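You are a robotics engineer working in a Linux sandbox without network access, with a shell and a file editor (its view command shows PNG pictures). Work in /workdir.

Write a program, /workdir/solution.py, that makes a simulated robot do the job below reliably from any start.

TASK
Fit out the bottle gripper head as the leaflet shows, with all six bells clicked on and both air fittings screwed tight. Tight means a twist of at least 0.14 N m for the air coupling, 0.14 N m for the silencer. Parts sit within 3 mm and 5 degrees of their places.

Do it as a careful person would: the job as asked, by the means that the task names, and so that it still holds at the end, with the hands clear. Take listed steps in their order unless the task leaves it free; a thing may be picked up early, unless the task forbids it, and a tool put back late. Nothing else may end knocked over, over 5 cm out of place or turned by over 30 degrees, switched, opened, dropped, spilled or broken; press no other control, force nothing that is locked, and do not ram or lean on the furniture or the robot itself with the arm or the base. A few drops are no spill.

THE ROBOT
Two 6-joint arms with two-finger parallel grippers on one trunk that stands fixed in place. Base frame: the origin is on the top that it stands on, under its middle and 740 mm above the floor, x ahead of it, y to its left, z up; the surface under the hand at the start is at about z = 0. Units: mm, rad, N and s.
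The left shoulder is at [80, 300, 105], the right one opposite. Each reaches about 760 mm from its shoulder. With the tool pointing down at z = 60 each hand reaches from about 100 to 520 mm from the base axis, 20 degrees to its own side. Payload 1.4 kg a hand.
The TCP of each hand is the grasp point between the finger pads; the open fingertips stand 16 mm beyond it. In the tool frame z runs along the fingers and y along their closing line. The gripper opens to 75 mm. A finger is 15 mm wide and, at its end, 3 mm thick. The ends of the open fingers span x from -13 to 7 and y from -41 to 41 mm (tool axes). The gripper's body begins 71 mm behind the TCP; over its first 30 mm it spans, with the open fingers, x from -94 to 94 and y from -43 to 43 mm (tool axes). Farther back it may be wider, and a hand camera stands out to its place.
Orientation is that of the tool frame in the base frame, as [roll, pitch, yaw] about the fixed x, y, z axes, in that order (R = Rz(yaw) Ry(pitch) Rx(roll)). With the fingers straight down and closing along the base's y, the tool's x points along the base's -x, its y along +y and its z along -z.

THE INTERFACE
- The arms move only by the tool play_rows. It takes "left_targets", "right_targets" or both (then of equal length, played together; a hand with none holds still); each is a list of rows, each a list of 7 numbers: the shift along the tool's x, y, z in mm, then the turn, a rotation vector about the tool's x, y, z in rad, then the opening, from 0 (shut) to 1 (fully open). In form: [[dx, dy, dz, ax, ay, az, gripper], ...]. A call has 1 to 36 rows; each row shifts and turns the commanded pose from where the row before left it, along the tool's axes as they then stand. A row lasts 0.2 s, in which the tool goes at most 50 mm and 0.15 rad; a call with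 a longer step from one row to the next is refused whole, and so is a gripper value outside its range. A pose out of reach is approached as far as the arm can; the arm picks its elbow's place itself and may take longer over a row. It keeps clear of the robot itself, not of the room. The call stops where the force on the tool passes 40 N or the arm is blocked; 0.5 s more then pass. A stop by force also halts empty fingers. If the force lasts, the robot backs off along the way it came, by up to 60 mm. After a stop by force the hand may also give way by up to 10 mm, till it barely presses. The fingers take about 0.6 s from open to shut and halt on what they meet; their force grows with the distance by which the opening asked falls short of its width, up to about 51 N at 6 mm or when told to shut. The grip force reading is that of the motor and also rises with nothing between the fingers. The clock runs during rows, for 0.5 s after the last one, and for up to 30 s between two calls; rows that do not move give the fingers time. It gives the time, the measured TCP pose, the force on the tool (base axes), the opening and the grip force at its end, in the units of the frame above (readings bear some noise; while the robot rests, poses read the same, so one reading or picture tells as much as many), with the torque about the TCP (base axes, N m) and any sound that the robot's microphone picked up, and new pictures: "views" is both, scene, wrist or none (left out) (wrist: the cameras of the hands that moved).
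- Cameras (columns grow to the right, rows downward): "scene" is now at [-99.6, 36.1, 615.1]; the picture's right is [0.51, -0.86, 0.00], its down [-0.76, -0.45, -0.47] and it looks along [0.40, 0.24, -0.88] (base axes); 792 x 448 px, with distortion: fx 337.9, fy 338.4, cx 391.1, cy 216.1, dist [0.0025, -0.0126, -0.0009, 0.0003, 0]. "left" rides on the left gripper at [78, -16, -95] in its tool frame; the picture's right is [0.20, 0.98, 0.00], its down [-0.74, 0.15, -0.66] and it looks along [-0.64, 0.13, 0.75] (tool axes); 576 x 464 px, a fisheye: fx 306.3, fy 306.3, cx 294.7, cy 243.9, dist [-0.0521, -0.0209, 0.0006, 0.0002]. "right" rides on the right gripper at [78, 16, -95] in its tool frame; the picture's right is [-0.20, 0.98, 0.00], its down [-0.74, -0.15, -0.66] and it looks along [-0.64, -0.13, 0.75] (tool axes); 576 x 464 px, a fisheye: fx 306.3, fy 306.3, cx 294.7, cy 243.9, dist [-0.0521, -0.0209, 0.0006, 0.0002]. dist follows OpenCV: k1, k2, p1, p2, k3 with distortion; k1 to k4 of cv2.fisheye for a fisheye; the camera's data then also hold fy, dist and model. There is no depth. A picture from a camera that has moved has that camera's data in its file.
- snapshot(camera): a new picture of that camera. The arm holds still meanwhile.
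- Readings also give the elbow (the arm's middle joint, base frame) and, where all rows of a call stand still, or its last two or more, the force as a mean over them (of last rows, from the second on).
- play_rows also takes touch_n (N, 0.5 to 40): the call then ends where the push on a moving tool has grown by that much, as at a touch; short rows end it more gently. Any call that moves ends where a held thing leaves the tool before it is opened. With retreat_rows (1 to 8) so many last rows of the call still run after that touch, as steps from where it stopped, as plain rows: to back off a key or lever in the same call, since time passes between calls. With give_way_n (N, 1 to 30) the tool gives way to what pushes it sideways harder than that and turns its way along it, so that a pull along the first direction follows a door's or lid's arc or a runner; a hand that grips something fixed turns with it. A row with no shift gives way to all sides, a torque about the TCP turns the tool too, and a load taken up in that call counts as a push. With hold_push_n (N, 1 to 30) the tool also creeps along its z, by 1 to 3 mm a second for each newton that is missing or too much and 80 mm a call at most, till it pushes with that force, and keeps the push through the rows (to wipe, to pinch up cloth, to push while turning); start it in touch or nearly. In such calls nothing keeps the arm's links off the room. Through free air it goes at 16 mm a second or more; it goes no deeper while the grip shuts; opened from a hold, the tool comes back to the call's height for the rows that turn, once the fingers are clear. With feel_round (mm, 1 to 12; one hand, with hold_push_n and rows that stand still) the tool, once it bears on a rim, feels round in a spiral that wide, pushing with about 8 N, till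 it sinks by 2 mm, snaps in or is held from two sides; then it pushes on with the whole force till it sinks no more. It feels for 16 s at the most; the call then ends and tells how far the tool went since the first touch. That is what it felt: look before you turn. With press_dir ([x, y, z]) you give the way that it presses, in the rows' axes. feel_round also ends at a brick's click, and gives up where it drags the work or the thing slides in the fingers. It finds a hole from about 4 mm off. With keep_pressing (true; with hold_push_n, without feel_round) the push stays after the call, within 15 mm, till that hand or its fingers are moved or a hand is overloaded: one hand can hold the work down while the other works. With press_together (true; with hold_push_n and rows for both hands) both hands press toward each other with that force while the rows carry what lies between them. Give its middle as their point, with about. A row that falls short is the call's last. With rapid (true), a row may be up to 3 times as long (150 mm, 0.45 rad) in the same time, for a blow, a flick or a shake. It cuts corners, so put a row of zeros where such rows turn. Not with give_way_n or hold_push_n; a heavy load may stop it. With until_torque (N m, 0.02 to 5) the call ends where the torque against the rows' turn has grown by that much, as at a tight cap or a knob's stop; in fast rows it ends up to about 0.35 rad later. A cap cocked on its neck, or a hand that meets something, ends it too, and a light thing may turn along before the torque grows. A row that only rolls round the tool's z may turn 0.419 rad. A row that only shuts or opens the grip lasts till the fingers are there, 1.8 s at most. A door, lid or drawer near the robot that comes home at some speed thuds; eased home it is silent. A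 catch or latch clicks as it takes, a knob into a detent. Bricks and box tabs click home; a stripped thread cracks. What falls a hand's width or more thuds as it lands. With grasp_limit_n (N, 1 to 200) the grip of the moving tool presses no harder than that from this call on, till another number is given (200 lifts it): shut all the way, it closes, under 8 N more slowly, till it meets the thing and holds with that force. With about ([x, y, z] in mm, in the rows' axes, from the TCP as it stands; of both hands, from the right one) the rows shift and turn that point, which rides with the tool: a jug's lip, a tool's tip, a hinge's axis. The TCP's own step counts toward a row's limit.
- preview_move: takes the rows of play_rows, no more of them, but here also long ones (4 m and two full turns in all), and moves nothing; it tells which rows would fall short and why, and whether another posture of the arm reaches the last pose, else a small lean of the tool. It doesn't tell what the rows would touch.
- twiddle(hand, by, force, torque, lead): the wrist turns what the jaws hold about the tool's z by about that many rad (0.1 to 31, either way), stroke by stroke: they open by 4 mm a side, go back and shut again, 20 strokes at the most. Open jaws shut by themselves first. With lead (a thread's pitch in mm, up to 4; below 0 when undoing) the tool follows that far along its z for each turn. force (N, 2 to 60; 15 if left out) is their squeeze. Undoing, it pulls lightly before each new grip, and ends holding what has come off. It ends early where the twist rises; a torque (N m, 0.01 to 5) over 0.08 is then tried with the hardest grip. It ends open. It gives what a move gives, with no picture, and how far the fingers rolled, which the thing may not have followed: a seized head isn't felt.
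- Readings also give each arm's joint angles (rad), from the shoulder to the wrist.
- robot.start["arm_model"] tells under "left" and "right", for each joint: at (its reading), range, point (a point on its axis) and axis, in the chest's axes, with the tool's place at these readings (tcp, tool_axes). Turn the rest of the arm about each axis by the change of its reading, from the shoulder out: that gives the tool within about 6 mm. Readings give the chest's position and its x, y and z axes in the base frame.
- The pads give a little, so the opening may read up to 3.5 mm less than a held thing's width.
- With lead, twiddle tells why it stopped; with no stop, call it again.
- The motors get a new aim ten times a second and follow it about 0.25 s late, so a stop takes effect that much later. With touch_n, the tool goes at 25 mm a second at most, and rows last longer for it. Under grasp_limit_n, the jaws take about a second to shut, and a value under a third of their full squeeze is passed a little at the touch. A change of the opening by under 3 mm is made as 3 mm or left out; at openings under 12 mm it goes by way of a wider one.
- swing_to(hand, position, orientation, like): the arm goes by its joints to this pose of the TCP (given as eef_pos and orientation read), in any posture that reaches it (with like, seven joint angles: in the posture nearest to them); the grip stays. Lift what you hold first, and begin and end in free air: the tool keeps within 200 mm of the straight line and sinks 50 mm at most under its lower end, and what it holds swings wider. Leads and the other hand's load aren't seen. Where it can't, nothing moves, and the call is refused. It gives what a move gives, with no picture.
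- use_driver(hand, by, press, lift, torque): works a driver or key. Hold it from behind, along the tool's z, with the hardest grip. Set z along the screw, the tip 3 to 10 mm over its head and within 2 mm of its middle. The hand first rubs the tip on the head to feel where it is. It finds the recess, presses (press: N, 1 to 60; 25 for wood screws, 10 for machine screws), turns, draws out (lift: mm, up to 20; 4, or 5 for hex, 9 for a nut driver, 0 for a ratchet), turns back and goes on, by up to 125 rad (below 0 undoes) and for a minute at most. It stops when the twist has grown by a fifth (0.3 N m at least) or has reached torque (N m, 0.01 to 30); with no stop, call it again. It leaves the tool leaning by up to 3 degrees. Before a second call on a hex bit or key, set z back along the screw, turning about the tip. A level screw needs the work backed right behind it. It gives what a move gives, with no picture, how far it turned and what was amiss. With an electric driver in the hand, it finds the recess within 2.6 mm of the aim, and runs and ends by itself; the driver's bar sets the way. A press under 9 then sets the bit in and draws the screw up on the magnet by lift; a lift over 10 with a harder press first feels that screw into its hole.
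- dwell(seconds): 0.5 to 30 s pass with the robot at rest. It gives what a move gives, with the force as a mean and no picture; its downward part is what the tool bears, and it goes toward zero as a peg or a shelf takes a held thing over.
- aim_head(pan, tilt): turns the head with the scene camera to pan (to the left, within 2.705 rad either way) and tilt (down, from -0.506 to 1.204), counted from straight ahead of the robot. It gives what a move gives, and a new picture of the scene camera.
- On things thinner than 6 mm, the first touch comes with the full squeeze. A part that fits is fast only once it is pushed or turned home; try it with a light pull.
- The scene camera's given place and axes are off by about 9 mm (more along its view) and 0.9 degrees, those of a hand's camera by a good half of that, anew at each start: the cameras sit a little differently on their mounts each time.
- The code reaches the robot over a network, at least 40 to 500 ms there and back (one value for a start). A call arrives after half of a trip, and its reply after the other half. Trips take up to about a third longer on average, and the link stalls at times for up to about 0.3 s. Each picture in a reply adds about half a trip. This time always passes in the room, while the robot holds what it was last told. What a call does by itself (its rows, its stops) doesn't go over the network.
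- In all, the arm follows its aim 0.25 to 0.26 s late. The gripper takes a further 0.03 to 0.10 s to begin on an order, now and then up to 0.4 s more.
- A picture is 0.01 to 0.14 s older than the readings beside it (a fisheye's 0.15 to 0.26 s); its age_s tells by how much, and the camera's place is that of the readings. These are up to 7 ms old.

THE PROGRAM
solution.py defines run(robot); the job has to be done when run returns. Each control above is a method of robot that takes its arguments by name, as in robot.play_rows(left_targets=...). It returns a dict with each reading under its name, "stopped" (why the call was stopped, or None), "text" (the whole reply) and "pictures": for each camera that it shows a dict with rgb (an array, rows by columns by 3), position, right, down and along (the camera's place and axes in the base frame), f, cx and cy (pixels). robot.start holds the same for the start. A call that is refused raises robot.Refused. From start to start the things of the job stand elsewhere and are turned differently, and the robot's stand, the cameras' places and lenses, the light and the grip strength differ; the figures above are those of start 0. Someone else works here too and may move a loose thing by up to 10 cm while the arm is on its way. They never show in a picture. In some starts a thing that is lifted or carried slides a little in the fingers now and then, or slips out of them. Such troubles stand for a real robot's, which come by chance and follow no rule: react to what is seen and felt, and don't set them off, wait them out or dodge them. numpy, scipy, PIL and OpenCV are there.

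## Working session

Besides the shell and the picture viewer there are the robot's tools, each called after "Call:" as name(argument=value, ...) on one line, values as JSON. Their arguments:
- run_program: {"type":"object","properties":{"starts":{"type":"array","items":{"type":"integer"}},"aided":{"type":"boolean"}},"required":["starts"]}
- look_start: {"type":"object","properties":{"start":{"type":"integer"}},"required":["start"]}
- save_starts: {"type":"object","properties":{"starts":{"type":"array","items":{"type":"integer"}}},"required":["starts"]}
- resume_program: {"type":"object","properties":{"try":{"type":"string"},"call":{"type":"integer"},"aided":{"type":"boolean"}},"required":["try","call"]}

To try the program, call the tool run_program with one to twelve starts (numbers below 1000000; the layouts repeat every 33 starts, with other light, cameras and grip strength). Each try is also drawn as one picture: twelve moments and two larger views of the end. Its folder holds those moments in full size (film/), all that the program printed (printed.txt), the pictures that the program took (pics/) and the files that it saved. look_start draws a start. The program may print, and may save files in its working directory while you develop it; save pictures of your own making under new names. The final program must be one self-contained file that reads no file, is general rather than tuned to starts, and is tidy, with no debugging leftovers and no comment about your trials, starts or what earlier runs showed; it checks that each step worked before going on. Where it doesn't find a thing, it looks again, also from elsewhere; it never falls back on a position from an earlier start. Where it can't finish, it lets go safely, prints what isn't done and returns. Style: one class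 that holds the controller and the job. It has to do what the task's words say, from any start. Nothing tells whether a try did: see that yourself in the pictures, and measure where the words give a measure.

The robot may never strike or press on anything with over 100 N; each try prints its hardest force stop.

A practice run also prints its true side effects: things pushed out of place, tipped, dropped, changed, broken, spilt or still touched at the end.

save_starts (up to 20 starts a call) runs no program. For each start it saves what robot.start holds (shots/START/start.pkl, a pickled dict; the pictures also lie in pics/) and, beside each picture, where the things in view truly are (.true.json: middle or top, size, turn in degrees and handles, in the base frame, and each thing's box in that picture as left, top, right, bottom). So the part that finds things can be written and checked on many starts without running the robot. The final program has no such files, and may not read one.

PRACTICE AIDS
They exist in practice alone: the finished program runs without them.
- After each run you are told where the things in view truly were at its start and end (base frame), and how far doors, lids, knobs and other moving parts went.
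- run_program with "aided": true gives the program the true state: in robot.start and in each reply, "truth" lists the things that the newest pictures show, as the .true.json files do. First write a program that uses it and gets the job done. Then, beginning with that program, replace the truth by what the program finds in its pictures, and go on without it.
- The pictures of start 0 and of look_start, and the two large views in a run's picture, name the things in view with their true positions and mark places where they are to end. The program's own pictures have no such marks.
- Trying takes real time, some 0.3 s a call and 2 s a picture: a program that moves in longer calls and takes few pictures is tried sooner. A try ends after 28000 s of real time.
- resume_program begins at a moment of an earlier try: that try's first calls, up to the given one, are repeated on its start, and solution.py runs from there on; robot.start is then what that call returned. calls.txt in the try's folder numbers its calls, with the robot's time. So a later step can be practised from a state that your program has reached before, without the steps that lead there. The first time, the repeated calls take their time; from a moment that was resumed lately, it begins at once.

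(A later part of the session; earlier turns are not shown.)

Call:
run_program(starts=[1,2,7,12,19,21,22,27,28,29,31,32])

```text
start 1: the program ran to its end; ended at 42 s after 12 calls; force stops 0; side effects: none; picture: runs/014_start1/film.png
truly, at the start (base frame, mm): centring pin middle [556.0, -590.0, 18.0], turned 35.0 degrees; rubber sleeve middle [380.0, -454.0, 17.0], turned 28.0 degrees; centring pin middle [291.0, -453.0, 18.0], turned 137.0 degrees; rubber sleeve middle [471.0, -615.0, 17.0], turned -130.0 degrees; centring pin middle [219.0, -745.0, 18.0], turned -55.0 degrees; rubber sleeve middle [38.0, -501.0, 17.0], turned -117.0 degrees; centring pin middle [399.0, -317.0, 18.0], turned 161.0 degrees; rubber sleeve middle [63.0, -594.0, 17.0], turned -27.0 degrees; centring pin middle [438.0, -525.0, 18.0], turned -66.0 degrees; rubber sleeve middle [285.0, -538.0, 17.0], turned -135.0 degrees; centring pin middle [434.0, -712.0, 18.0], turned -4.0 degrees; rubber sleeve middle [168.0, -280.0, 17.0], turned 64.0 degrees; guide bell middle [601.0, -28.0, 25.0], turned -31.0 degrees; guide bell middle [251.0, 180.0, 25.0], turned 89.0 degrees; guide bell middle [158.0, -60.0, 25.0], turned -93.0 degrees; guide bell middle [420.0, -223.0, 25.0], turned -88.0 degrees
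truly, at the end (base frame, mm): rubber sleeve middle [380.0, -454.0, 17.0], turned 28.0 degrees; centring pin middle [291.0, -453.0, 18.0], turned 137.0 degrees; centring pin middle [219.0, -745.0, 18.0], turned -55.0 degrees; centring pin middle [399.0, -317.0, 18.0], turned 161.0 degrees; rubber sleeve middle [63.0, -594.0, 17.0], turned -27.0 degrees; centring pin middle [438.0, -525.0, 18.0], turned -66.0 degrees; rubber sleeve middle [285.0, -538.0, 17.0], turned -135.0 degrees; rubber sleeve middle [168.0, -280.0, 17.0], turned 64.0 degrees; guide bell middle [601.0, -28.0, 25.0], turned -31.0 degrees; guide bell middle [251.0, 180.0, 25.0], turned 89.0 degrees; guide bell middle [158.0, -60.0, 25.0], turned -93.0 degrees; guide bell middle [420.0, -223.0, 25.0], turned -88.0 degrees; guide bell middle [524.0, 157.0, 25.0], turned -134.0 degrees; guide bell middle [442.0, -35.0, 25.0], turned -39.0 degrees; air coupling middle [192.0, 86.0, 14.0], turned -145.0 degrees; silencer middle [127.0, -142.0, 14.0], turned 69.0 degrees
[12] [ 302. -246.] 0 {'pin': 1, 'bell': 1, 'coupling': 1} {'pin': 1}

start 2: the program ran to its end; ended at 38 s after 12 calls; force stops 0; side effects: none; picture: runs/014_start2/film.png
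truly, at the start (base frame, mm): centring pin middle [139.0, 236.0, 18.0], turned -26.0 degrees; rubber sleeve middle [211.0, 300.0, 17.0], turned 108.0 degrees; centring pin middle [614.0, -23.0, 18.0], turned -163.0 degrees; rubber sleeve middle [414.0, 198.0, 17.0], turned 172.0 degrees; centring pin middle [565.0, -90.0, 18.0], turned -170.0 degrees; rubber sleeve middle [80.0, -96.0, 17.0], turned -129.0 degrees; centring pin middle [416.0, -35.0, 18.0], turned 72.0 degrees; rubber sleeve middle [520.0, -9.0, 17.0], turned -37.0 degrees; centring pin middle [396.0, -182.0, 18.0], turned -9.0 degrees; rubber sleeve middle [230.0, -69.0, 17.0], turned -124.0 degrees; centring pin middle [89.0, 2.0, 18.0], turned 35.0 degrees; rubber sleeve middle [312.0, -47.0, 17.0], turned 62.0 degrees; guide bell middle [309.0, 504.0, 25.0], turned 14.0 degrees; guide bell middle [411.0, 473.0, 25.0], turned -102.0 degrees; guide bell middle [547.0, 556.0, 25.0], turned 144.0 degrees; guide bell middle [152.0, 636.0, 25.0], turned 20.0 degrees
truly, at the end (base frame, mm): centring pin middle [139.0, 236.0, 18.0], turned -26.0 degrees; rubber sleeve middle [211.0, 300.0, 17.0], turned 108.0 degrees; centring pin middle [614.0, -23.0, 18.0], turned -163.0 degrees; rubber sleeve middle [414.0, 198.0, 17.0], turned 172.0 degrees; centring pin middle [565.0, -90.0, 18.0], turned -170.0 degrees; rubber sleeve middle [80.0, -96.0, 17.0], turned -129.0 degrees; centring pin middle [416.0, -35.0, 18.0], turned 72.0 degrees; rubber sleeve middle [520.0, -9.0, 17.0], turned -37.0 degrees; centring pin middle [396.0, -182.0, 18.0], turned -9.0 degrees; rubber sleeve middle [230.0, -69.0, 17.0], turned -124.0 degrees; centring pin middle [89.0, 2.0, 18.0], turned 35.0 degrees; rubber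 sleeve middle [312.0, -47.0, 17.0], turned 62.0 degrees; guide bell middle [309.0, 504.0, 25.0], turned 14.0 degrees; guide bell middle [411.0, 473.0, 25.0], turned -102.0 degrees; guide bell middle [547.0, 556.0, 25.0], turned 144.0 degrees; guide bell middle [152.0, 636.0, 25.0], turned 20.0 degrees
[12] [307. 246.] 0 {'pin': 5, 'sleeve': 2, 'bell': 1} {'pin': 2, 'bell': 1}

start 7: the program ran to its end; ended at 22 s after 7 calls; force stops 0; side effects: none; picture: runs/014_start7/film.png
truly, at the start (base frame, mm): centring pin middle [680.0, -212.0, 18.0], turned 25.0 degrees; rubber sleeve middle [786.0, -412.0, 17.0], turned 66.0 degrees; centring pin middle [366.0, -328.0, 18.0], turned 107.0 degrees; rubber sleeve middle [532.0, -377.0, 17.0], turned -119.0 degrees; centring pin middle [283.0, -402.0, 18.0], turned 178.0 degrees; rubber sleeve middle [486.0, -490.0, 17.0], turned -32.0 degrees; centring pin middle [393.0, -494.0, 18.0], turned 112.0 degrees; rubber sleeve middle [626.0, -410.0, 17.0], turned 38.0 degrees; centring pin middle [452.0, -49.0, 18.0], turned 116.0 degrees; rubber sleeve middle [593.0, -101.0, 17.0], turned 136.0 degrees; centring pin middle [727.0, -151.0, 18.0], turned -163.0 degrees; rubber sleeve middle [585.0, -321.0, 17.0], turned 139.0 degrees; guide bell middle [129.0, -25.0, 25.0], turned -28.0 degrees; guide bell middle [270.0, 26.0, 25.0], turned -122.0 degrees; guide bell middle [47.0, 153.0, 25.0], turned -156.0 degrees; guide bell middle [-82.0, -52.0, 25.0], turned -73.0 degrees
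truly, at the end (base frame, mm): centring pin middle [680.0, -212.0, 18.0], turned 25.0 degrees; rubber sleeve middle [786.0, -412.0, 17.0], turned 66.0 degrees; centring pin middle [366.0, -328.0, 18.0], turned 107.0 degrees; rubber sleeve middle [532.0, -377.0, 17.0], turned -119.0 degrees; centring pin middle [283.0, -402.0, 18.0], turned 178.0 degrees; rubber sleeve middle [486.0, -490.0, 17.0], turned -32.0 degrees; centring pin middle [393.0, -494.0, 18.0], turned 112.0 degrees; rubber sleeve middle [626.0, -410.0, 17.0], turned 38.0 degrees; centring pin middle [452.0, -49.0, 18.0], turned 116.0 degrees; rubber sleeve middle [593.0, -101.0, 17.0], turned 136.0 degrees; centring pin middle [727.0, -151.0, 18.0], turned -163.0 degrees; rubber sleeve middle [585.0, -321.0, 17.0], turned 139.0 degrees; guide bell middle [129.0, -25.0, 25.0], turned -28.0 degrees; guide bell middle [270.0, 26.0, 25.0], turned -122.0 degrees; guide bell middle [47.0, 153.0, 25.0], turned -156.0 degrees; guide bell middle [-82.0, -52.0, 25.0], turned -73.0 degrees
[7] [ 388. -182.] 45 {} {}

start 12: the program ran to its end; ended at 40 s after 12 calls; force stops 0; side effects: none; picture: runs/014_start12/film.png
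truly, at the start (base frame, mm): centring pin middle [236.0, -328.0, 18.0], turned -178.0 degrees; rubber sleeve middle [139.0, -448.0, 17.0], turned -136.0 degrees; centring pin middle [333.0, -618.0, 18.0], turned 158.0 degrees; rubber sleeve middle [419.0, -380.0, 17.0], turned -178.0 degrees; centring pin middle [254.0, -668.0, 18.0], turned -81.0 degrees; rubber sleeve middle [175.0, -324.0, 17.0], turned 9.0 degrees; centring pin middle [308.0, -355.0, 18.0], turned -62.0 degrees; rubber sleeve middle [365.0, -485.0, 17.0], turned -172.0 degrees; centring pin middle [421.0, -548.0, 18.0], turned 161.0 degrees; rubber sleeve middle [438.0, -628.0, 17.0], turned -39.0 degrees; centring pin middle [495.0, -376.0, 18.0], turned 141.0 degrees; rubber sleeve middle [521.0, -464.0, 17.0], turned -161.0 degrees; guide bell middle [198.0, -111.0, 25.0], turned -52.0 degrees; guide bell middle [378.0, 387.0, 25.0], turned 152.0 degrees; guide bell middle [179.0, 221.0, 25.0], turned -155.0 degrees; guide bell middle [475.0, 190.0, 25.0], turned 47.0 degrees
truly, at the end (base frame, mm): centring pin middle [236.0, -328.0, 18.0], turned -178.0 degrees; rubber sleeve middle [139.0, -448.0, 17.0], turned -136.0 degrees; rubber sleeve middle [419.0, -380.0, 17.0], turned -178.0 degrees; rubber sleeve middle [175.0, -324.0, 17.0], turned 9.0 degrees; centring pin middle [308.0, -355.0, 18.0], turned -62.0 degrees; rubber sleeve middle [365.0, -485.0, 17.0], turned -172.0 degrees; centring pin middle [421.0, -548.0, 18.0], turned 161.0 degrees; centring pin middle [495.0, -376.0, 18.0], turned 141.0 degrees; rubber sleeve middle [521.0, -464.0, 17.0], turned -161.0 degrees; guide bell middle [198.0, -111.0, 25.0], turned -52.0 degrees; guide bell middle [378.0, 387.0, 25.0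], turned 152.0 degrees; guide bell middle [179.0, 221.0, 25.0], turned -155.0 degrees; guide bell middle [475.0, 190.0, 25.0], turned 47.0 degrees; guide bell middle [293.0, 102.0, 25.0], turned -87.0 degrees; guide bell middle [101.0, -24.0, 25.0], turned -154.0 degrees; air coupling middle [293.0, 169.0, 14.0], turned -176.0 degrees
[12] [ 308. -153.] 0 {'pin': 1, 'sleeve': 1, 'bell': 2} {'pin': 1, 'sleeve': 1}

start 19: the program ran to its end; ended at 37 s after 12 calls; force stops 0; side effects: none; picture: runs/014_start19/film.png
truly, at the start (base frame, mm): centring pin middle [361.0, -44.0, 18.0], turned 129.0 degrees; rubber sleeve middle [454.0, -102.0, 17.0], turned -180.0 degrees; centring pin middle [548.0, -150.0, 18.0], turned -24.0 degrees; rubber sleeve middle [399.0, 82.0, 17.0], turned 121.0 degrees; centring pin middle [209.0, -109.0, 18.0], turned 16.0 degrees; rubber sleeve middle [246.0, -207.0, 17.0], turned -126.0 degrees; centring pin middle [435.0, -226.0, 18.0], turned -163.0 degrees; rubber sleeve middle [131.0, 195.0, 17.0], turned 105.0 degrees; centring pin middle [429.0, 188.0, 18.0], turned -154.0 degrees; rubber sleeve middle [156.0, 264.0, 17.0], turned 51.0 degrees; centring pin middle [310.0, 73.0, 18.0], turned -18.0 degrees; rubber sleeve middle [641.0, -5.0, 17.0], turned 176.0 degrees; guide bell middle [51.0, 523.0, 25.0], turned 90.0 degrees; guide bell middle [142.0, 422.0, 25.0], turned 19.0 degrees; guide bell middle [300.0, 701.0, 25.0], turned 62.0 degrees; guide bell middle [418.0, 277.0, 25.0], turned 53.0 degrees
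truly, at the end (base frame, mm): centring pin middle [361.0, -44.0, 18.0], turned 129.0 degrees; rubber sleeve middle [454.0, -102.0, 17.0], turned -180.0 degrees; centring pin middle [548.0, -150.0, 18.0], turned -24.0 degrees; rubber sleeve middle [399.0, 82.0, 17.0], turned 121.0 degrees; centring pin middle [209.0, -109.0, 18.0], turned 16.0 degrees; rubber sleeve middle [246.0, -207.0, 17.0], turned -126.0 degrees; centring pin middle [435.0, -226.0, 18.0], turned -163.0 degrees; rubber sleeve middle [131.0, 195.0, 17.0], turned 105.0 degrees; centring pin middle [429.0, 188.0, 18.0], turned -154.0 degrees; rubber sleeve middle [156.0, 264.0, 17.0], turned 51.0 degrees; centring pin middle [310.0, 73.0, 18.0], turned -18.0 degrees; rubber sleeve middle [641.0, -5.0, 17.0], turned 176.0 degrees; guide bell middle [51.0, 523.0, 25.0], turned 90.0 degrees; guide bell middle [142.0, 422.0, 25.0], turned 19.0 degrees; guide bell middle [300.0, 701.0, 25.0], turned 62.0 degrees; guide bell middle [418.0, 277.0, 25.0], turned 53.0 degrees
[12] [300. 254.] 0 {'pin': 4, 'sleeve': 1, 'bell': 3} {'bell': 3}

start 21: the program ran to its end; ended at 33 s after 10 calls; force stops 0; side effects: none; picture: runs/014_start21/film.png
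truly, at the start (base frame, mm): centring pin middle [527.0, -97.0, 18.0], turned 135.0 degrees; rubber sleeve middle [339.0, -495.0, 17.0], turned 140.0 degrees; centring pin middle [648.0, -239.0, 18.0], turned -15.0 degrees; rubber sleeve middle [737.0, -424.0, 17.0], turned -26.0 degrees; centring pin middle [691.0, -352.0, 18.0], turned 8.0 degrees; rubber sleeve middle [610.0, -326.0, 17.0], turned 8.0 degrees; centring pin middle [408.0, -76.0, 18.0], turned 87.0 degrees; rubber sleeve middle [385.0, -388.0, 17.0], turned -58.0 degrees; centring pin middle [489.0, -304.0, 18.0], turned -162.0 degrees; rubber sleeve middle [542.0, -205.0, 17.0], turned -114.0 degrees; centring pin middle [585.0, -544.0, 18.0], turned -166.0 degrees; rubber sleeve middle [518.0, -480.0, 17.0], turned -111.0 degrees; guide bell middle [124.0, 148.0, 25.0], turned -124.0 degrees; guide bell middle [369.0, 5.0, 25.0], turned 106.0 degrees; guide bell middle [-118.0, 86.0, 25.0], turned 78.0 degrees; guide bell middle [-39.0, 200.0, 25.0], turned 1.0 degrees
truly, at the end (base frame, mm): centring pin middle [527.0, -97.0, 18.0], turned 135.0 degrees; centring pin middle [648.0, -239.0, 18.0], turned -15.0 degrees; rubber sleeve middle [737.0, -424.0, 17.0], turned -26.0 degrees; centring pin middle [691.0, -352.0, 18.0], turned 8.0 degrees; rubber sleeve middle [610.0, -326.0, 17.0], turned 8.0 degrees; centring pin middle [408.0, -76.0, 18.0], turned 87.0 degrees; rubber sleeve middle [385.0, -388.0, 17.0], turned -58.0 degrees; centring pin middle [489.0, -304.0, 18.0], turned -162.0 degrees; rubber sleeve middle [542.0, -205.0, 17.0], turned -114.0 degrees; guide bell middle [124.0, 148.0, 25.0], turned -124.0 degrees; guide bell middle [369.0, 5.0, 25.0], turned 106.0 degrees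; guide bell middle [-118.0, 86.0, 25.0], turned 78.0 degrees; guide bell middle [-39.0, 200.0, 25.0], turned 1.0 degrees; guide bell middle [286.0, 87.0, 25.0], turned 77.0 degrees; guide bell middle [132.0, 48.0, 25.0], turned -135.0 degrees; silencer middle [228.0, 152.0, 14.0], turned -168.0 degrees
[10] [ 312. -168.] 44 {'bell': 2} {}

start 22: the program ran to its end; ended at 33 s after 10 calls; force stops 0; side effects: none; picture: runs/014_start22/film.png
truly, at the start (base frame, mm): centring pin middle [401.0, -406.0, 18.0], turned -5.0 degrees; rubber sleeve middle [544.0, -261.0, 17.0], turned -1.0 degrees; centring pin middle [760.0, -168.0, 18.0], turned 9.0 degrees; rubber sleeve middle [334.0, -313.0, 17.0], turned 127.0 degrees; centring pin middle [649.0, -272.0, 18.0], turned 113.0 degrees; rubber sleeve middle [707.0, -437.0, 17.0], turned 148.0 degrees; centring pin middle [552.0, -121.0, 18.0], turned 78.0 degrees; rubber sleeve middle [505.0, -469.0, 17.0], turned 38.0 degrees; centring pin middle [696.0, -63.0, 18.0], turned 127.0 degrees; rubber sleeve middle [767.0, -269.0, 17.0], turned 12.0 degrees; centring pin middle [478.0, -212.0, 18.0], turned 30.0 degrees; rubber sleeve middle [725.0, -335.0, 17.0], turned -1.0 degrees; guide bell middle [277.0, -215.0, 25.0], turned 171.0 degrees; guide bell middle [259.0, 301.0, 25.0], turned -60.0 degrees; guide bell middle [463.0, -36.0, 25.0], turned -78.0 degrees; guide bell middle [108.0, 165.0, 25.0], turned 14.0 degrees
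truly, at the end (base frame, mm): centring pin middle [760.0, -168.0, 18.0], turned 9.0 degrees; rubber sleeve middle [334.0, -313.0, 17.0], turned 127.0 degrees; centring pin middle [649.0, -272.0, 18.0], turned 113.0 degrees; centring pin middle [552.0, -121.0, 18.0], turned 78.0 degrees; centring pin middle [696.0, -63.0, 18.0], turned 127.0 degrees; rubber sleeve middle [767.0, -269.0, 17.0], turned 12.0 degrees; centring pin middle [478.0, -212.0, 18.0], turned 30.0 degrees; rubber sleeve middle [725.0, -335.0, 17.0], turned -1.0 degrees; guide bell middle [277.0, -215.0, 25.0], turned 171.0 degrees; guide bell middle [259.0, 301.0, 25.0], turned -60.0 degrees; guide bell middle [-117.0, 18.0, 25.0], turned -53.0 degrees; guide bell middle [463.0, -36.0, 25.0], turned -78.0 degrees; guide bell middle [108.0, 165.0, 25.0], turned 14.0 degrees; guide bell middle [17.0, -141.0, 25.0], turned 99.0 degrees; air coupling middle [188.0, 95.0, 14.0], turned 138.0 degrees; silencer middle [288.0, 158.0, 14.0], turned -84.0 degrees
[10] [ 333. -109.] 44 {'pin': 1, 'coupling': 1} {}

start 27: the program ran to its end; ended at 41 s after 12 calls; force stops 0; side effects: none; picture: runs/014_start27/film.png
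truly, at the start (base frame, mm): centring pin middle [219.0, -262.0, 18.0], turned -26.0 degrees; rubber sleeve middle [317.0, -501.0, 17.0], turned 42.0 degrees; centring pin middle [589.0, -583.0, 18.0], turned 51.0 degrees; rubber sleeve middle [233.0, -656.0, 17.0], turned 50.0 degrees; centring pin middle [473.0, -178.0, 18.0], turned -102.0 degrees; rubber sleeve middle [164.0, -487.0, 17.0], turned 121.0 degrees; centring pin middle [575.0, -511.0, 18.0], turned -51.0 degrees; rubber sleeve middle [231.0, -400.0, 17.0], turned 121.0 degrees; rubber sleeve middle [462.0, -400.0, 17.0], turned -55.0 degrees; centring pin middle [367.0, -386.0, 18.0], turned 158.0 degrees; rubber sleeve middle [479.0, -492.0, 17.0], turned 39.0 degrees; guide bell middle [593.0, 193.0, 25.0], turned 52.0 degrees; guide bell middle [415.0, 132.0, 25.0], turned -156.0 degrees; guide bell middle [417.0, -17.0, 25.0], turned 7.0 degrees; guide bell middle [90.0, 73.0, 25.0], turned -40.0 degrees; guide bell middle [219.0, 334.0, 25.0], turned -161.0 degrees
truly, at the end (base frame, mm): centring pin middle [219.0, -262.0, 18.0], turned -26.0 degrees; rubber sleeve middle [317.0, -501.0, 17.0], turned 42.0 degrees; centring pin middle [473.0, -178.0, 18.0], turned -102.0 degrees; rubber sleeve middle [164.0, -487.0, 17.0], turned 121.0 degrees; centring pin middle [575.0, -511.0, 18.0], turned -51.0 degrees; rubber sleeve middle [231.0, -400.0, 17.0], turned 121.0 degrees; rubber sleeve middle [462.0, -400.0, 17.0], turned -55.0 degrees; centring pin middle [367.0, -386.0, 18.0], turned 158.0 degrees; rubber sleeve middle [479.0, -492.0, 17.0], turned 39.0 degrees; guide bell middle [593.0, 193.0, 25.0], turned 52.0 degrees; guide bell middle [415.0, 132.0, 25.0], turned -156.0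 degrees; guide bell middle [417.0, -17.0, 25.0], turned 7.0 degrees; guide bell middle [90.0, 73.0, 25.0], turned -40.0 degrees; guide bell middle [219.0, 334.0, 25.0], turned -161.0 degrees; guide bell middle [189.0, 54.0, 25.0], turned -106.0 degrees; air coupling middle [327.0, 161.0, 14.0], turned 83.0 degrees
[12] [ 308. -194.] 0 {'sleeve': 2, 'bell': 3, 'coupling': 1} {'sleeve': 2}

start 28: the program ran to its end; ended at 43 s after 12 calls; force stops 0; side effects: none; picture: runs/014_start28/film.png
truly, at the start (base frame, mm): centring pin middle [450.0, 115.0, 18.0], turned -127.0 degrees; rubber sleeve middle [427.0, -203.0, 17.0], turned -15.0 degrees; centring pin middle [346.0, -235.0, 18.0], turned -90.0 degrees; rubber sleeve middle [643.0, -153.0, 17.0], turned 62.0 degrees; centring pin middle [415.0, -289.0, 18.0], turned -170.0 degrees; rubber sleeve middle [433.0, -6.0, 17.0], turned 102.0 degrees; centring pin middle [454.0, -117.0, 18.0], turned 68.0 degrees; rubber sleeve middle [149.0, 107.0, 17.0], turned 12.0 degrees; centring pin middle [308.0, -60.0, 18.0], turned 151.0 degrees; rubber sleeve middle [567.0, -171.0, 17.0], turned -27.0 degrees; centring pin middle [219.0, -248.0, 18.0], turned -29.0 degrees; rubber sleeve middle [178.0, -74.0, 17.0], turned 39.0 degrees; guide bell middle [393.0, 612.0, 25.0], turned -78.0 degrees; guide bell middle [274.0, 362.0, 25.0], turned -89.0 degrees; guide bell middle [466.0, 314.0, 25.0], turned 120.0 degrees; guide bell middle [157.0, 341.0, 25.0], turned -7.0 degrees
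truly, at the end (base frame, mm): centring pin middle [450.0, 115.0, 18.0], turned -127.0 degrees; rubber sleeve middle [427.0, -203.0, 17.0], turned -15.0 degrees; centring pin middle [346.0, -235.0, 18.0], turned -90.0 degrees; rubber sleeve middle [643.0, -153.0, 17.0], turned 62.0 degrees; centring pin middle [415.0, -289.0, 18.0], turned -170.0 degrees; rubber sleeve middle [433.0, -6.0, 17.0], turned 102.0 degrees; centring pin middle [454.0, -117.0, 18.0], turned 68.0 degrees; rubber sleeve middle [149.0, 107.0, 17.0], turned 12.0 degrees; centring pin middle [308.0, -60.0, 18.0], turned 151.0 degrees; rubber sleeve middle [567.0, -171.0, 17.0], turned -27.0 degrees; centring pin middle [219.0, -248.0, 18.0], turned -29.0 degrees; rubber sleeve middle [178.0, -74.0, 17.0], turned 39.0 degrees; guide bell middle [393.0, 612.0, 25.0], turned -78.0 degrees; guide bell middle [274.0, 362.0, 25.0], turned -89.0 degrees; guide bell middle [466.0, 314.0, 25.0], turned 120.0 degrees; guide bell middle [157.0, 341.0, 25.0], turned -7.0 degrees
[12] [302. 134.] 0 {'pin': 1, 'sleeve': 1, 'bell': 1} {'bell': 1}

start 29: the program ran to its end; ended at 42 s after 12 calls; force stops 0; side effects: none; picture: runs/014_start29/film.png
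truly, at the start (base frame, mm): rubber sleeve middle [424.0, -99.0, 17.0], turned -76.0 degrees; centring pin middle [165.0, -320.0, 18.0], turned -138.0 degrees; rubber sleeve middle [403.0, -588.0, 17.0], turned -114.0 degrees; centring pin middle [-3.0, -524.0, 18.0], turned 78.0 degrees; rubber sleeve middle [272.0, -394.0, 17.0], turned -110.0 degrees; centring pin middle [438.0, -367.0, 18.0], turned 1.0 degrees; rubber sleeve middle [369.0, -191.0, 17.0], turned -116.0 degrees; centring pin middle [369.0, -472.0, 18.0], turned -70.0 degrees; rubber sleeve middle [213.0, -488.0, 17.0], turned 129.0 degrees; centring pin middle [375.0, -375.0, 18.0], turned 116.0 degrees; rubber sleeve middle [204.0, -608.0, 17.0], turned -98.0 degrees; guide bell middle [85.0, -118.0, 25.0], turned -24.0 degrees; guide bell middle [351.0, 294.0, 25.0], turned -42.0 degrees; guide bell middle [136.0, 45.0, 25.0], turned -142.0 degrees; guide bell middle [544.0, 179.0, 25.0], turned -70.0 degrees; guide bell middle [245.0, 237.0, 25.0], turned 100.0 degrees
truly, at the end (base frame, mm): centring pin middle [188.0, -397.0, 18.0], turned 68.0 degrees; rubber sleeve middle [424.0, -99.0, 17.0], turned -76.0 degrees; centring pin middle [165.0, -320.0, 18.0], turned -138.0 degrees; rubber sleeve middle [272.0, -394.0, 17.0], turned -110.0 degrees; centring pin middle [438.0, -367.0, 18.0], turned 1.0 degrees; rubber sleeve middle [369.0, -191.0, 17.0], turned -116.0 degrees; centring pin middle [369.0, -472.0, 18.0], turned -70.0 degrees; rubber sleeve middle [213.0, -488.0, 17.0], turned 129.0 degrees; centring pin middle [375.0, -375.0, 18.0], turned 116.0 degrees; guide bell middle [85.0, -118.0, 25.0], turned -24.0 degrees; guide bell middle [351.0, 294.0, 25.0], turned -42.0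 degrees; guide bell middle [136.0, 45.0, 25.0], turned -142.0 degrees; guide bell middle [544.0, 179.0, 25.0], turned -70.0 degrees; guide bell middle [245.0, 237.0, 25.0], turned 100.0 degrees; guide bell middle [234.0, 134.0, 25.0], turned -92.0 degrees; air coupling middle [116.0, 188.0, 14.0], turned 68.0 degrees
[12] [ 277. -144.] 0 {'sleeve': 1, 'bell': 2, 'silencer': 1} {'sleeve': 1}

start 31: the program ran to its end; ended at 41 s after 12 calls; force stops 0; side effects: none; picture: runs/014_start31/film.png
truly, at the start (base frame, mm): centring pin middle [418.0, -471.0, 18.0], turned -37.0 degrees; rubber sleeve middle [519.0, -530.0, 17.0], turned 79.0 degrees; centring pin middle [247.0, -390.0, 18.0], turned -14.0 degrees; rubber sleeve middle [143.0, -233.0, 17.0], turned -33.0 degrees; centring pin middle [12.0, -499.0, 18.0], turned 85.0 degrees; rubber sleeve middle [325.0, -539.0, 17.0], turned 110.0 degrees; centring pin middle [434.0, -105.0, 18.0], turned -148.0 degrees; rubber sleeve middle [363.0, -397.0, 17.0], turned 43.0 degrees; centring pin middle [381.0, -247.0, 18.0], turned 92.0 degrees; rubber sleeve middle [357.0, -675.0, 17.0], turned -116.0 degrees; centring pin middle [436.0, -405.0, 18.0], turned 76.0 degrees; rubber sleeve middle [590.0, -543.0, 17.0], turned -64.0 degrees; guide bell middle [79.0, -138.0, 25.0], turned -112.0 degrees; guide bell middle [380.0, 63.0, 25.0], turned -86.0 degrees; guide bell middle [221.0, 263.0, 25.0], turned -26.0 degrees; guide bell middle [99.0, 84.0, 25.0], turned 95.0 degrees
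truly, at the end (base frame, mm): centring pin middle [418.0, -471.0, 18.0], turned -37.0 degrees; rubber sleeve middle [519.0, -530.0, 17.0], turned 79.0 degrees; centring pin middle [247.0, -390.0, 18.0], turned -14.0 degrees; rubber sleeve middle [143.0, -233.0, 17.0], turned -33.0 degrees; centring pin middle [12.0, -499.0, 18.0], turned 85.0 degrees; rubber sleeve middle [325.0, -539.0, 17.0], turned 110.0 degrees; centring pin middle [434.0, -105.0, 18.0], turned -148.0 degrees; rubber sleeve middle [363.0, -397.0, 17.0], turned 43.0 degrees; centring pin middle [381.0, -247.0, 18.0], turned 92.0 degrees; rubber sleeve middle [357.0, -675.0, 17.0], turned -116.0 degrees; centring pin middle [436.0, -405.0, 18.0], turned 76.0 degrees; rubber sleeve middle [590.0, -543.0, 17.0], turned -64.0 degrees; guide bell middle [79.0, -138.0, 25.0], turned -112.0 degrees; guide bell middle [380.0, 63.0, 25.0], turned -86.0 degrees; guide bell middle [221.0, 263.0, 25.0], turned -26.0 degrees; guide bell middle [99.0, 84.0, 25.0], turned 95.0 degrees
[12] [ 251. -191.] 0 {'bell': 1, 'coupling': 1, 'silencer': 1} {'coupling': 1}

start 32: the program ran to its end; ended at 41 s after 12 calls; force stops 0; side effects: none; picture: runs/014_start32/film.png
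truly, at the start (base frame, mm): centring pin middle [249.0, -385.0, 18.0], turned -45.0 degrees; rubber sleeve middle [178.0, -14.0, 17.0], turned 46.0 degrees; centring pin middle [423.0, -107.0, 18.0], turned 4.0 degrees; rubber sleeve middle [446.0, -207.0, 17.0], turned -71.0 degrees; centring pin middle [273.0, -518.0, 18.0], turned 7.0 degrees; rubber sleeve middle [403.0, -305.0, 17.0], turned -111.0 degrees; centring pin middle [630.0, -392.0, 18.0], turned -84.0 degrees; rubber sleeve middle [412.0, -427.0, 17.0], turned -166.0 degrees; centring pin middle [504.0, -412.0, 18.0], turned 95.0 degrees; rubber sleeve middle [185.0, -103.0, 17.0], turned -37.0 degrees; centring pin middle [266.0, -273.0, 18.0], turned 148.0 degrees; rubber sleeve middle [627.0, -330.0, 17.0], turned 23.0 degrees; guide bell middle [461.0, -4.0, 25.0], turned 5.0 degrees; guide bell middle [534.0, 209.0, 25.0], turned -99.0 degrees; guide bell middle [358.0, 236.0, 25.0], turned 171.0 degrees; guide bell middle [149.0, 415.0, 25.0], turned 99.0 degrees
truly, at the end (base frame, mm): centring pin middle [249.0, -385.0, 18.0], turned -45.0 degrees; rubber sleeve middle [178.0, -14.0, 17.0], turned 46.0 degrees; centring pin middle [423.0, -107.0, 18.0], turned 4.0 degrees; rubber sleeve middle [446.0, -207.0, 17.0], turned -71.0 degrees; centring pin middle [273.0, -518.0, 18.0], turned 7.0 degrees; rubber sleeve middle [403.0, -305.0, 17.0], turned -111.0 degrees; centring pin middle [630.0, -392.0, 18.0], turned -84.0 degrees; rubber sleeve middle [412.0, -427.0, 17.0], turned -166.0 degrees; centring pin middle [504.0, -412.0, 18.0], turned 95.0 degrees; rubber sleeve middle [185.0, -103.0, 17.0], turned -37.0 degrees; centring pin middle [266.0, -273.0, 18.0], turned 148.0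 degrees; rubber sleeve middle [627.0, -330.0, 17.0], turned 23.0 degrees; guide bell middle [461.0, -4.0, 25.0], turned 5.0 degrees; guide bell middle [534.0, 209.0, 25.0], turned -99.0 degrees; guide bell middle [358.0, 236.0, 25.0], turned 171.0 degrees; guide bell middle [149.0, 415.0, 25.0], turned 99.0 degrees
[12] [303. -55.] 0 {'bell': 1} {'bell': 1}
```

```bash
head -30 /tmp/top.txt; cd /workdir; tail -qn1 runs/014*/say.txt; ls -la --time-style=full-iso runs/014*/log.pkl | cut -c 40-
```

```text
  PID USER      PR  NI    VIRT    RES    SHR S  %CPU  %MEM     TIME+ COMMAND
  439 root      20   0   43388  29584   5636 S   5.0   0.7   0:34.21 python3.13
    1 root      10 -10   65588  13560   9984 S   0.0   0.3   0:21.22 process_a+
    2 root      20   0       0      0      0 S   0.0   0.0   0:00.00 kthreadd
    3 root      20   0       0      0      0 S   0.0   0.0   0:00.00 pool_work+
    4 root       0 -20       0      0      0 I   0.0   0.0   0:00.00 kworker/R+
    5 root       0 -20       0      0      0 I   0.0   0.0   0:00.00 kworker/R+
    6 root       0 -20       0      0      0 I   0.0   0.0   0:00.00 kworker/R+
  PID USER      PR  NI    VIRT    RES    SHR S  %CPU  %MEM     TIME+ COMMAND
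    1 root      10 -10   65072  13128   9984 S   0.0   0.3   0:21.24 process_a+
    2 root      20   0       0      0      0 S   0.0   0.0   0:00.00 kthreadd
    3 root      20   0       0      0      0 S   0.0   0.0   0:00.00 pool_work+
    4 root       0 -20       0      0      0 I   0.0   0.0   0:00.00 kworker/R+
    5 root       0 -20       0      0      0 I   0.0   0.0   0:00.00 kworker/R+
    6 root       0 -20       0      0      0 I   0.0   0.0   0:00.00 kworker/R+
    7 root       0 -20       0      0      0 I   0.0   0.0   0:00.00 kworker/R+
  PID USER      PR  NI    VIRT    RES    SHR S  %CPU  %MEM     TIME+ COMMAND
    1 root      10 -10   65072  13128   9984 S   0.0   0.3   0:21.25 process_a+
    2 root      20   0       0      0      0 S   0.0   0.0   0:00.00 kthreadd
    3 root      20   0       0      0      0 S   0.0   0.0   0:00.00 pool_work+
    4 root       0 -20       0      0      0 I   0.0   0.0   0:00.00 kworker/R+
    5 root       0 -20       0      0      0 I   0.0   0.0   0:00.00 kworker/R+
    6 root       0 -20       0      0      0 I   0.0   0.0   0:00.00 kworker/R+
    7 root       0 -20       0      0      0 I   0.0   0.0   0:00.00 kworker/R+
  PID USER      PR  NI    VIRT    RES    SHR S  %CPU  %MEM     TIME+ COMMAND
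  439 root      20   0   43388  29584   5636 S   5.0   0.7   0:34.37 python3.13
    1 root      10 -10   65072  13128   9984 S   0.0   0.3   0:21.27 process_a+
    2 root      20   0       0      0      0 S   0.0   0.0   0:00.00 kthreadd
    3 root      20   0       0      0      0 S   0.0   0.0   0:00.00 pool_work+
    4 root       0 -20       0      0      0 I   0.0   0.0   0:00.00 kworker/R+
[12] cpu 13 wall 66 sim 41
[12] cpu 13 wall 68 sim 40
[12] cpu 11 wall 60 sim 37
[12] cpu 13 wall 63 sim 38
[10] cpu 10 wall 61 sim 33
[10] cpu 12 wall 66 sim 33
[12] cpu 13 wall 69 sim 41
[12] cpu 14 wall 74 sim 43
[12] cpu 13 wall 78 sim 42
[12] cpu 14 wall 66 sim 40
[12] cpu 14 wall 78 sim 41
[7] cpu 7 wall 40 sim 22
24 15:11:42.058885651 +0000 runs/014_start1/log.pkl
24 15:11:17.114960567 +0000 runs/014_start12/log.pkl
24 15:11:33.769727175 +0000 runs/014_start19/log.pkl
24 15:11:38.348030238 +0000 runs/014_start2/log.pkl
24 15:10:38.777011672 +0000 runs/014_start21/log.pkl
24 15:11:16.074203699 +0000 runs/014_start22/log.pkl
24 15:10:46.524028344 +0000 runs/014_start27/log.pkl
24 15:11:20.649493277 +0000 runs/014_start28/log.pkl
24 15:10:56.178443515 +0000 runs/014_start29/log.pkl
24 15:11:41.529401732 +0000 runs/014_start31/log.pkl
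24 15:10:55.415237901 +0000 runs/014_start32/log.pkl
24 15:10:46.495639832 +0000 runs/014_start7/log.pkl
```

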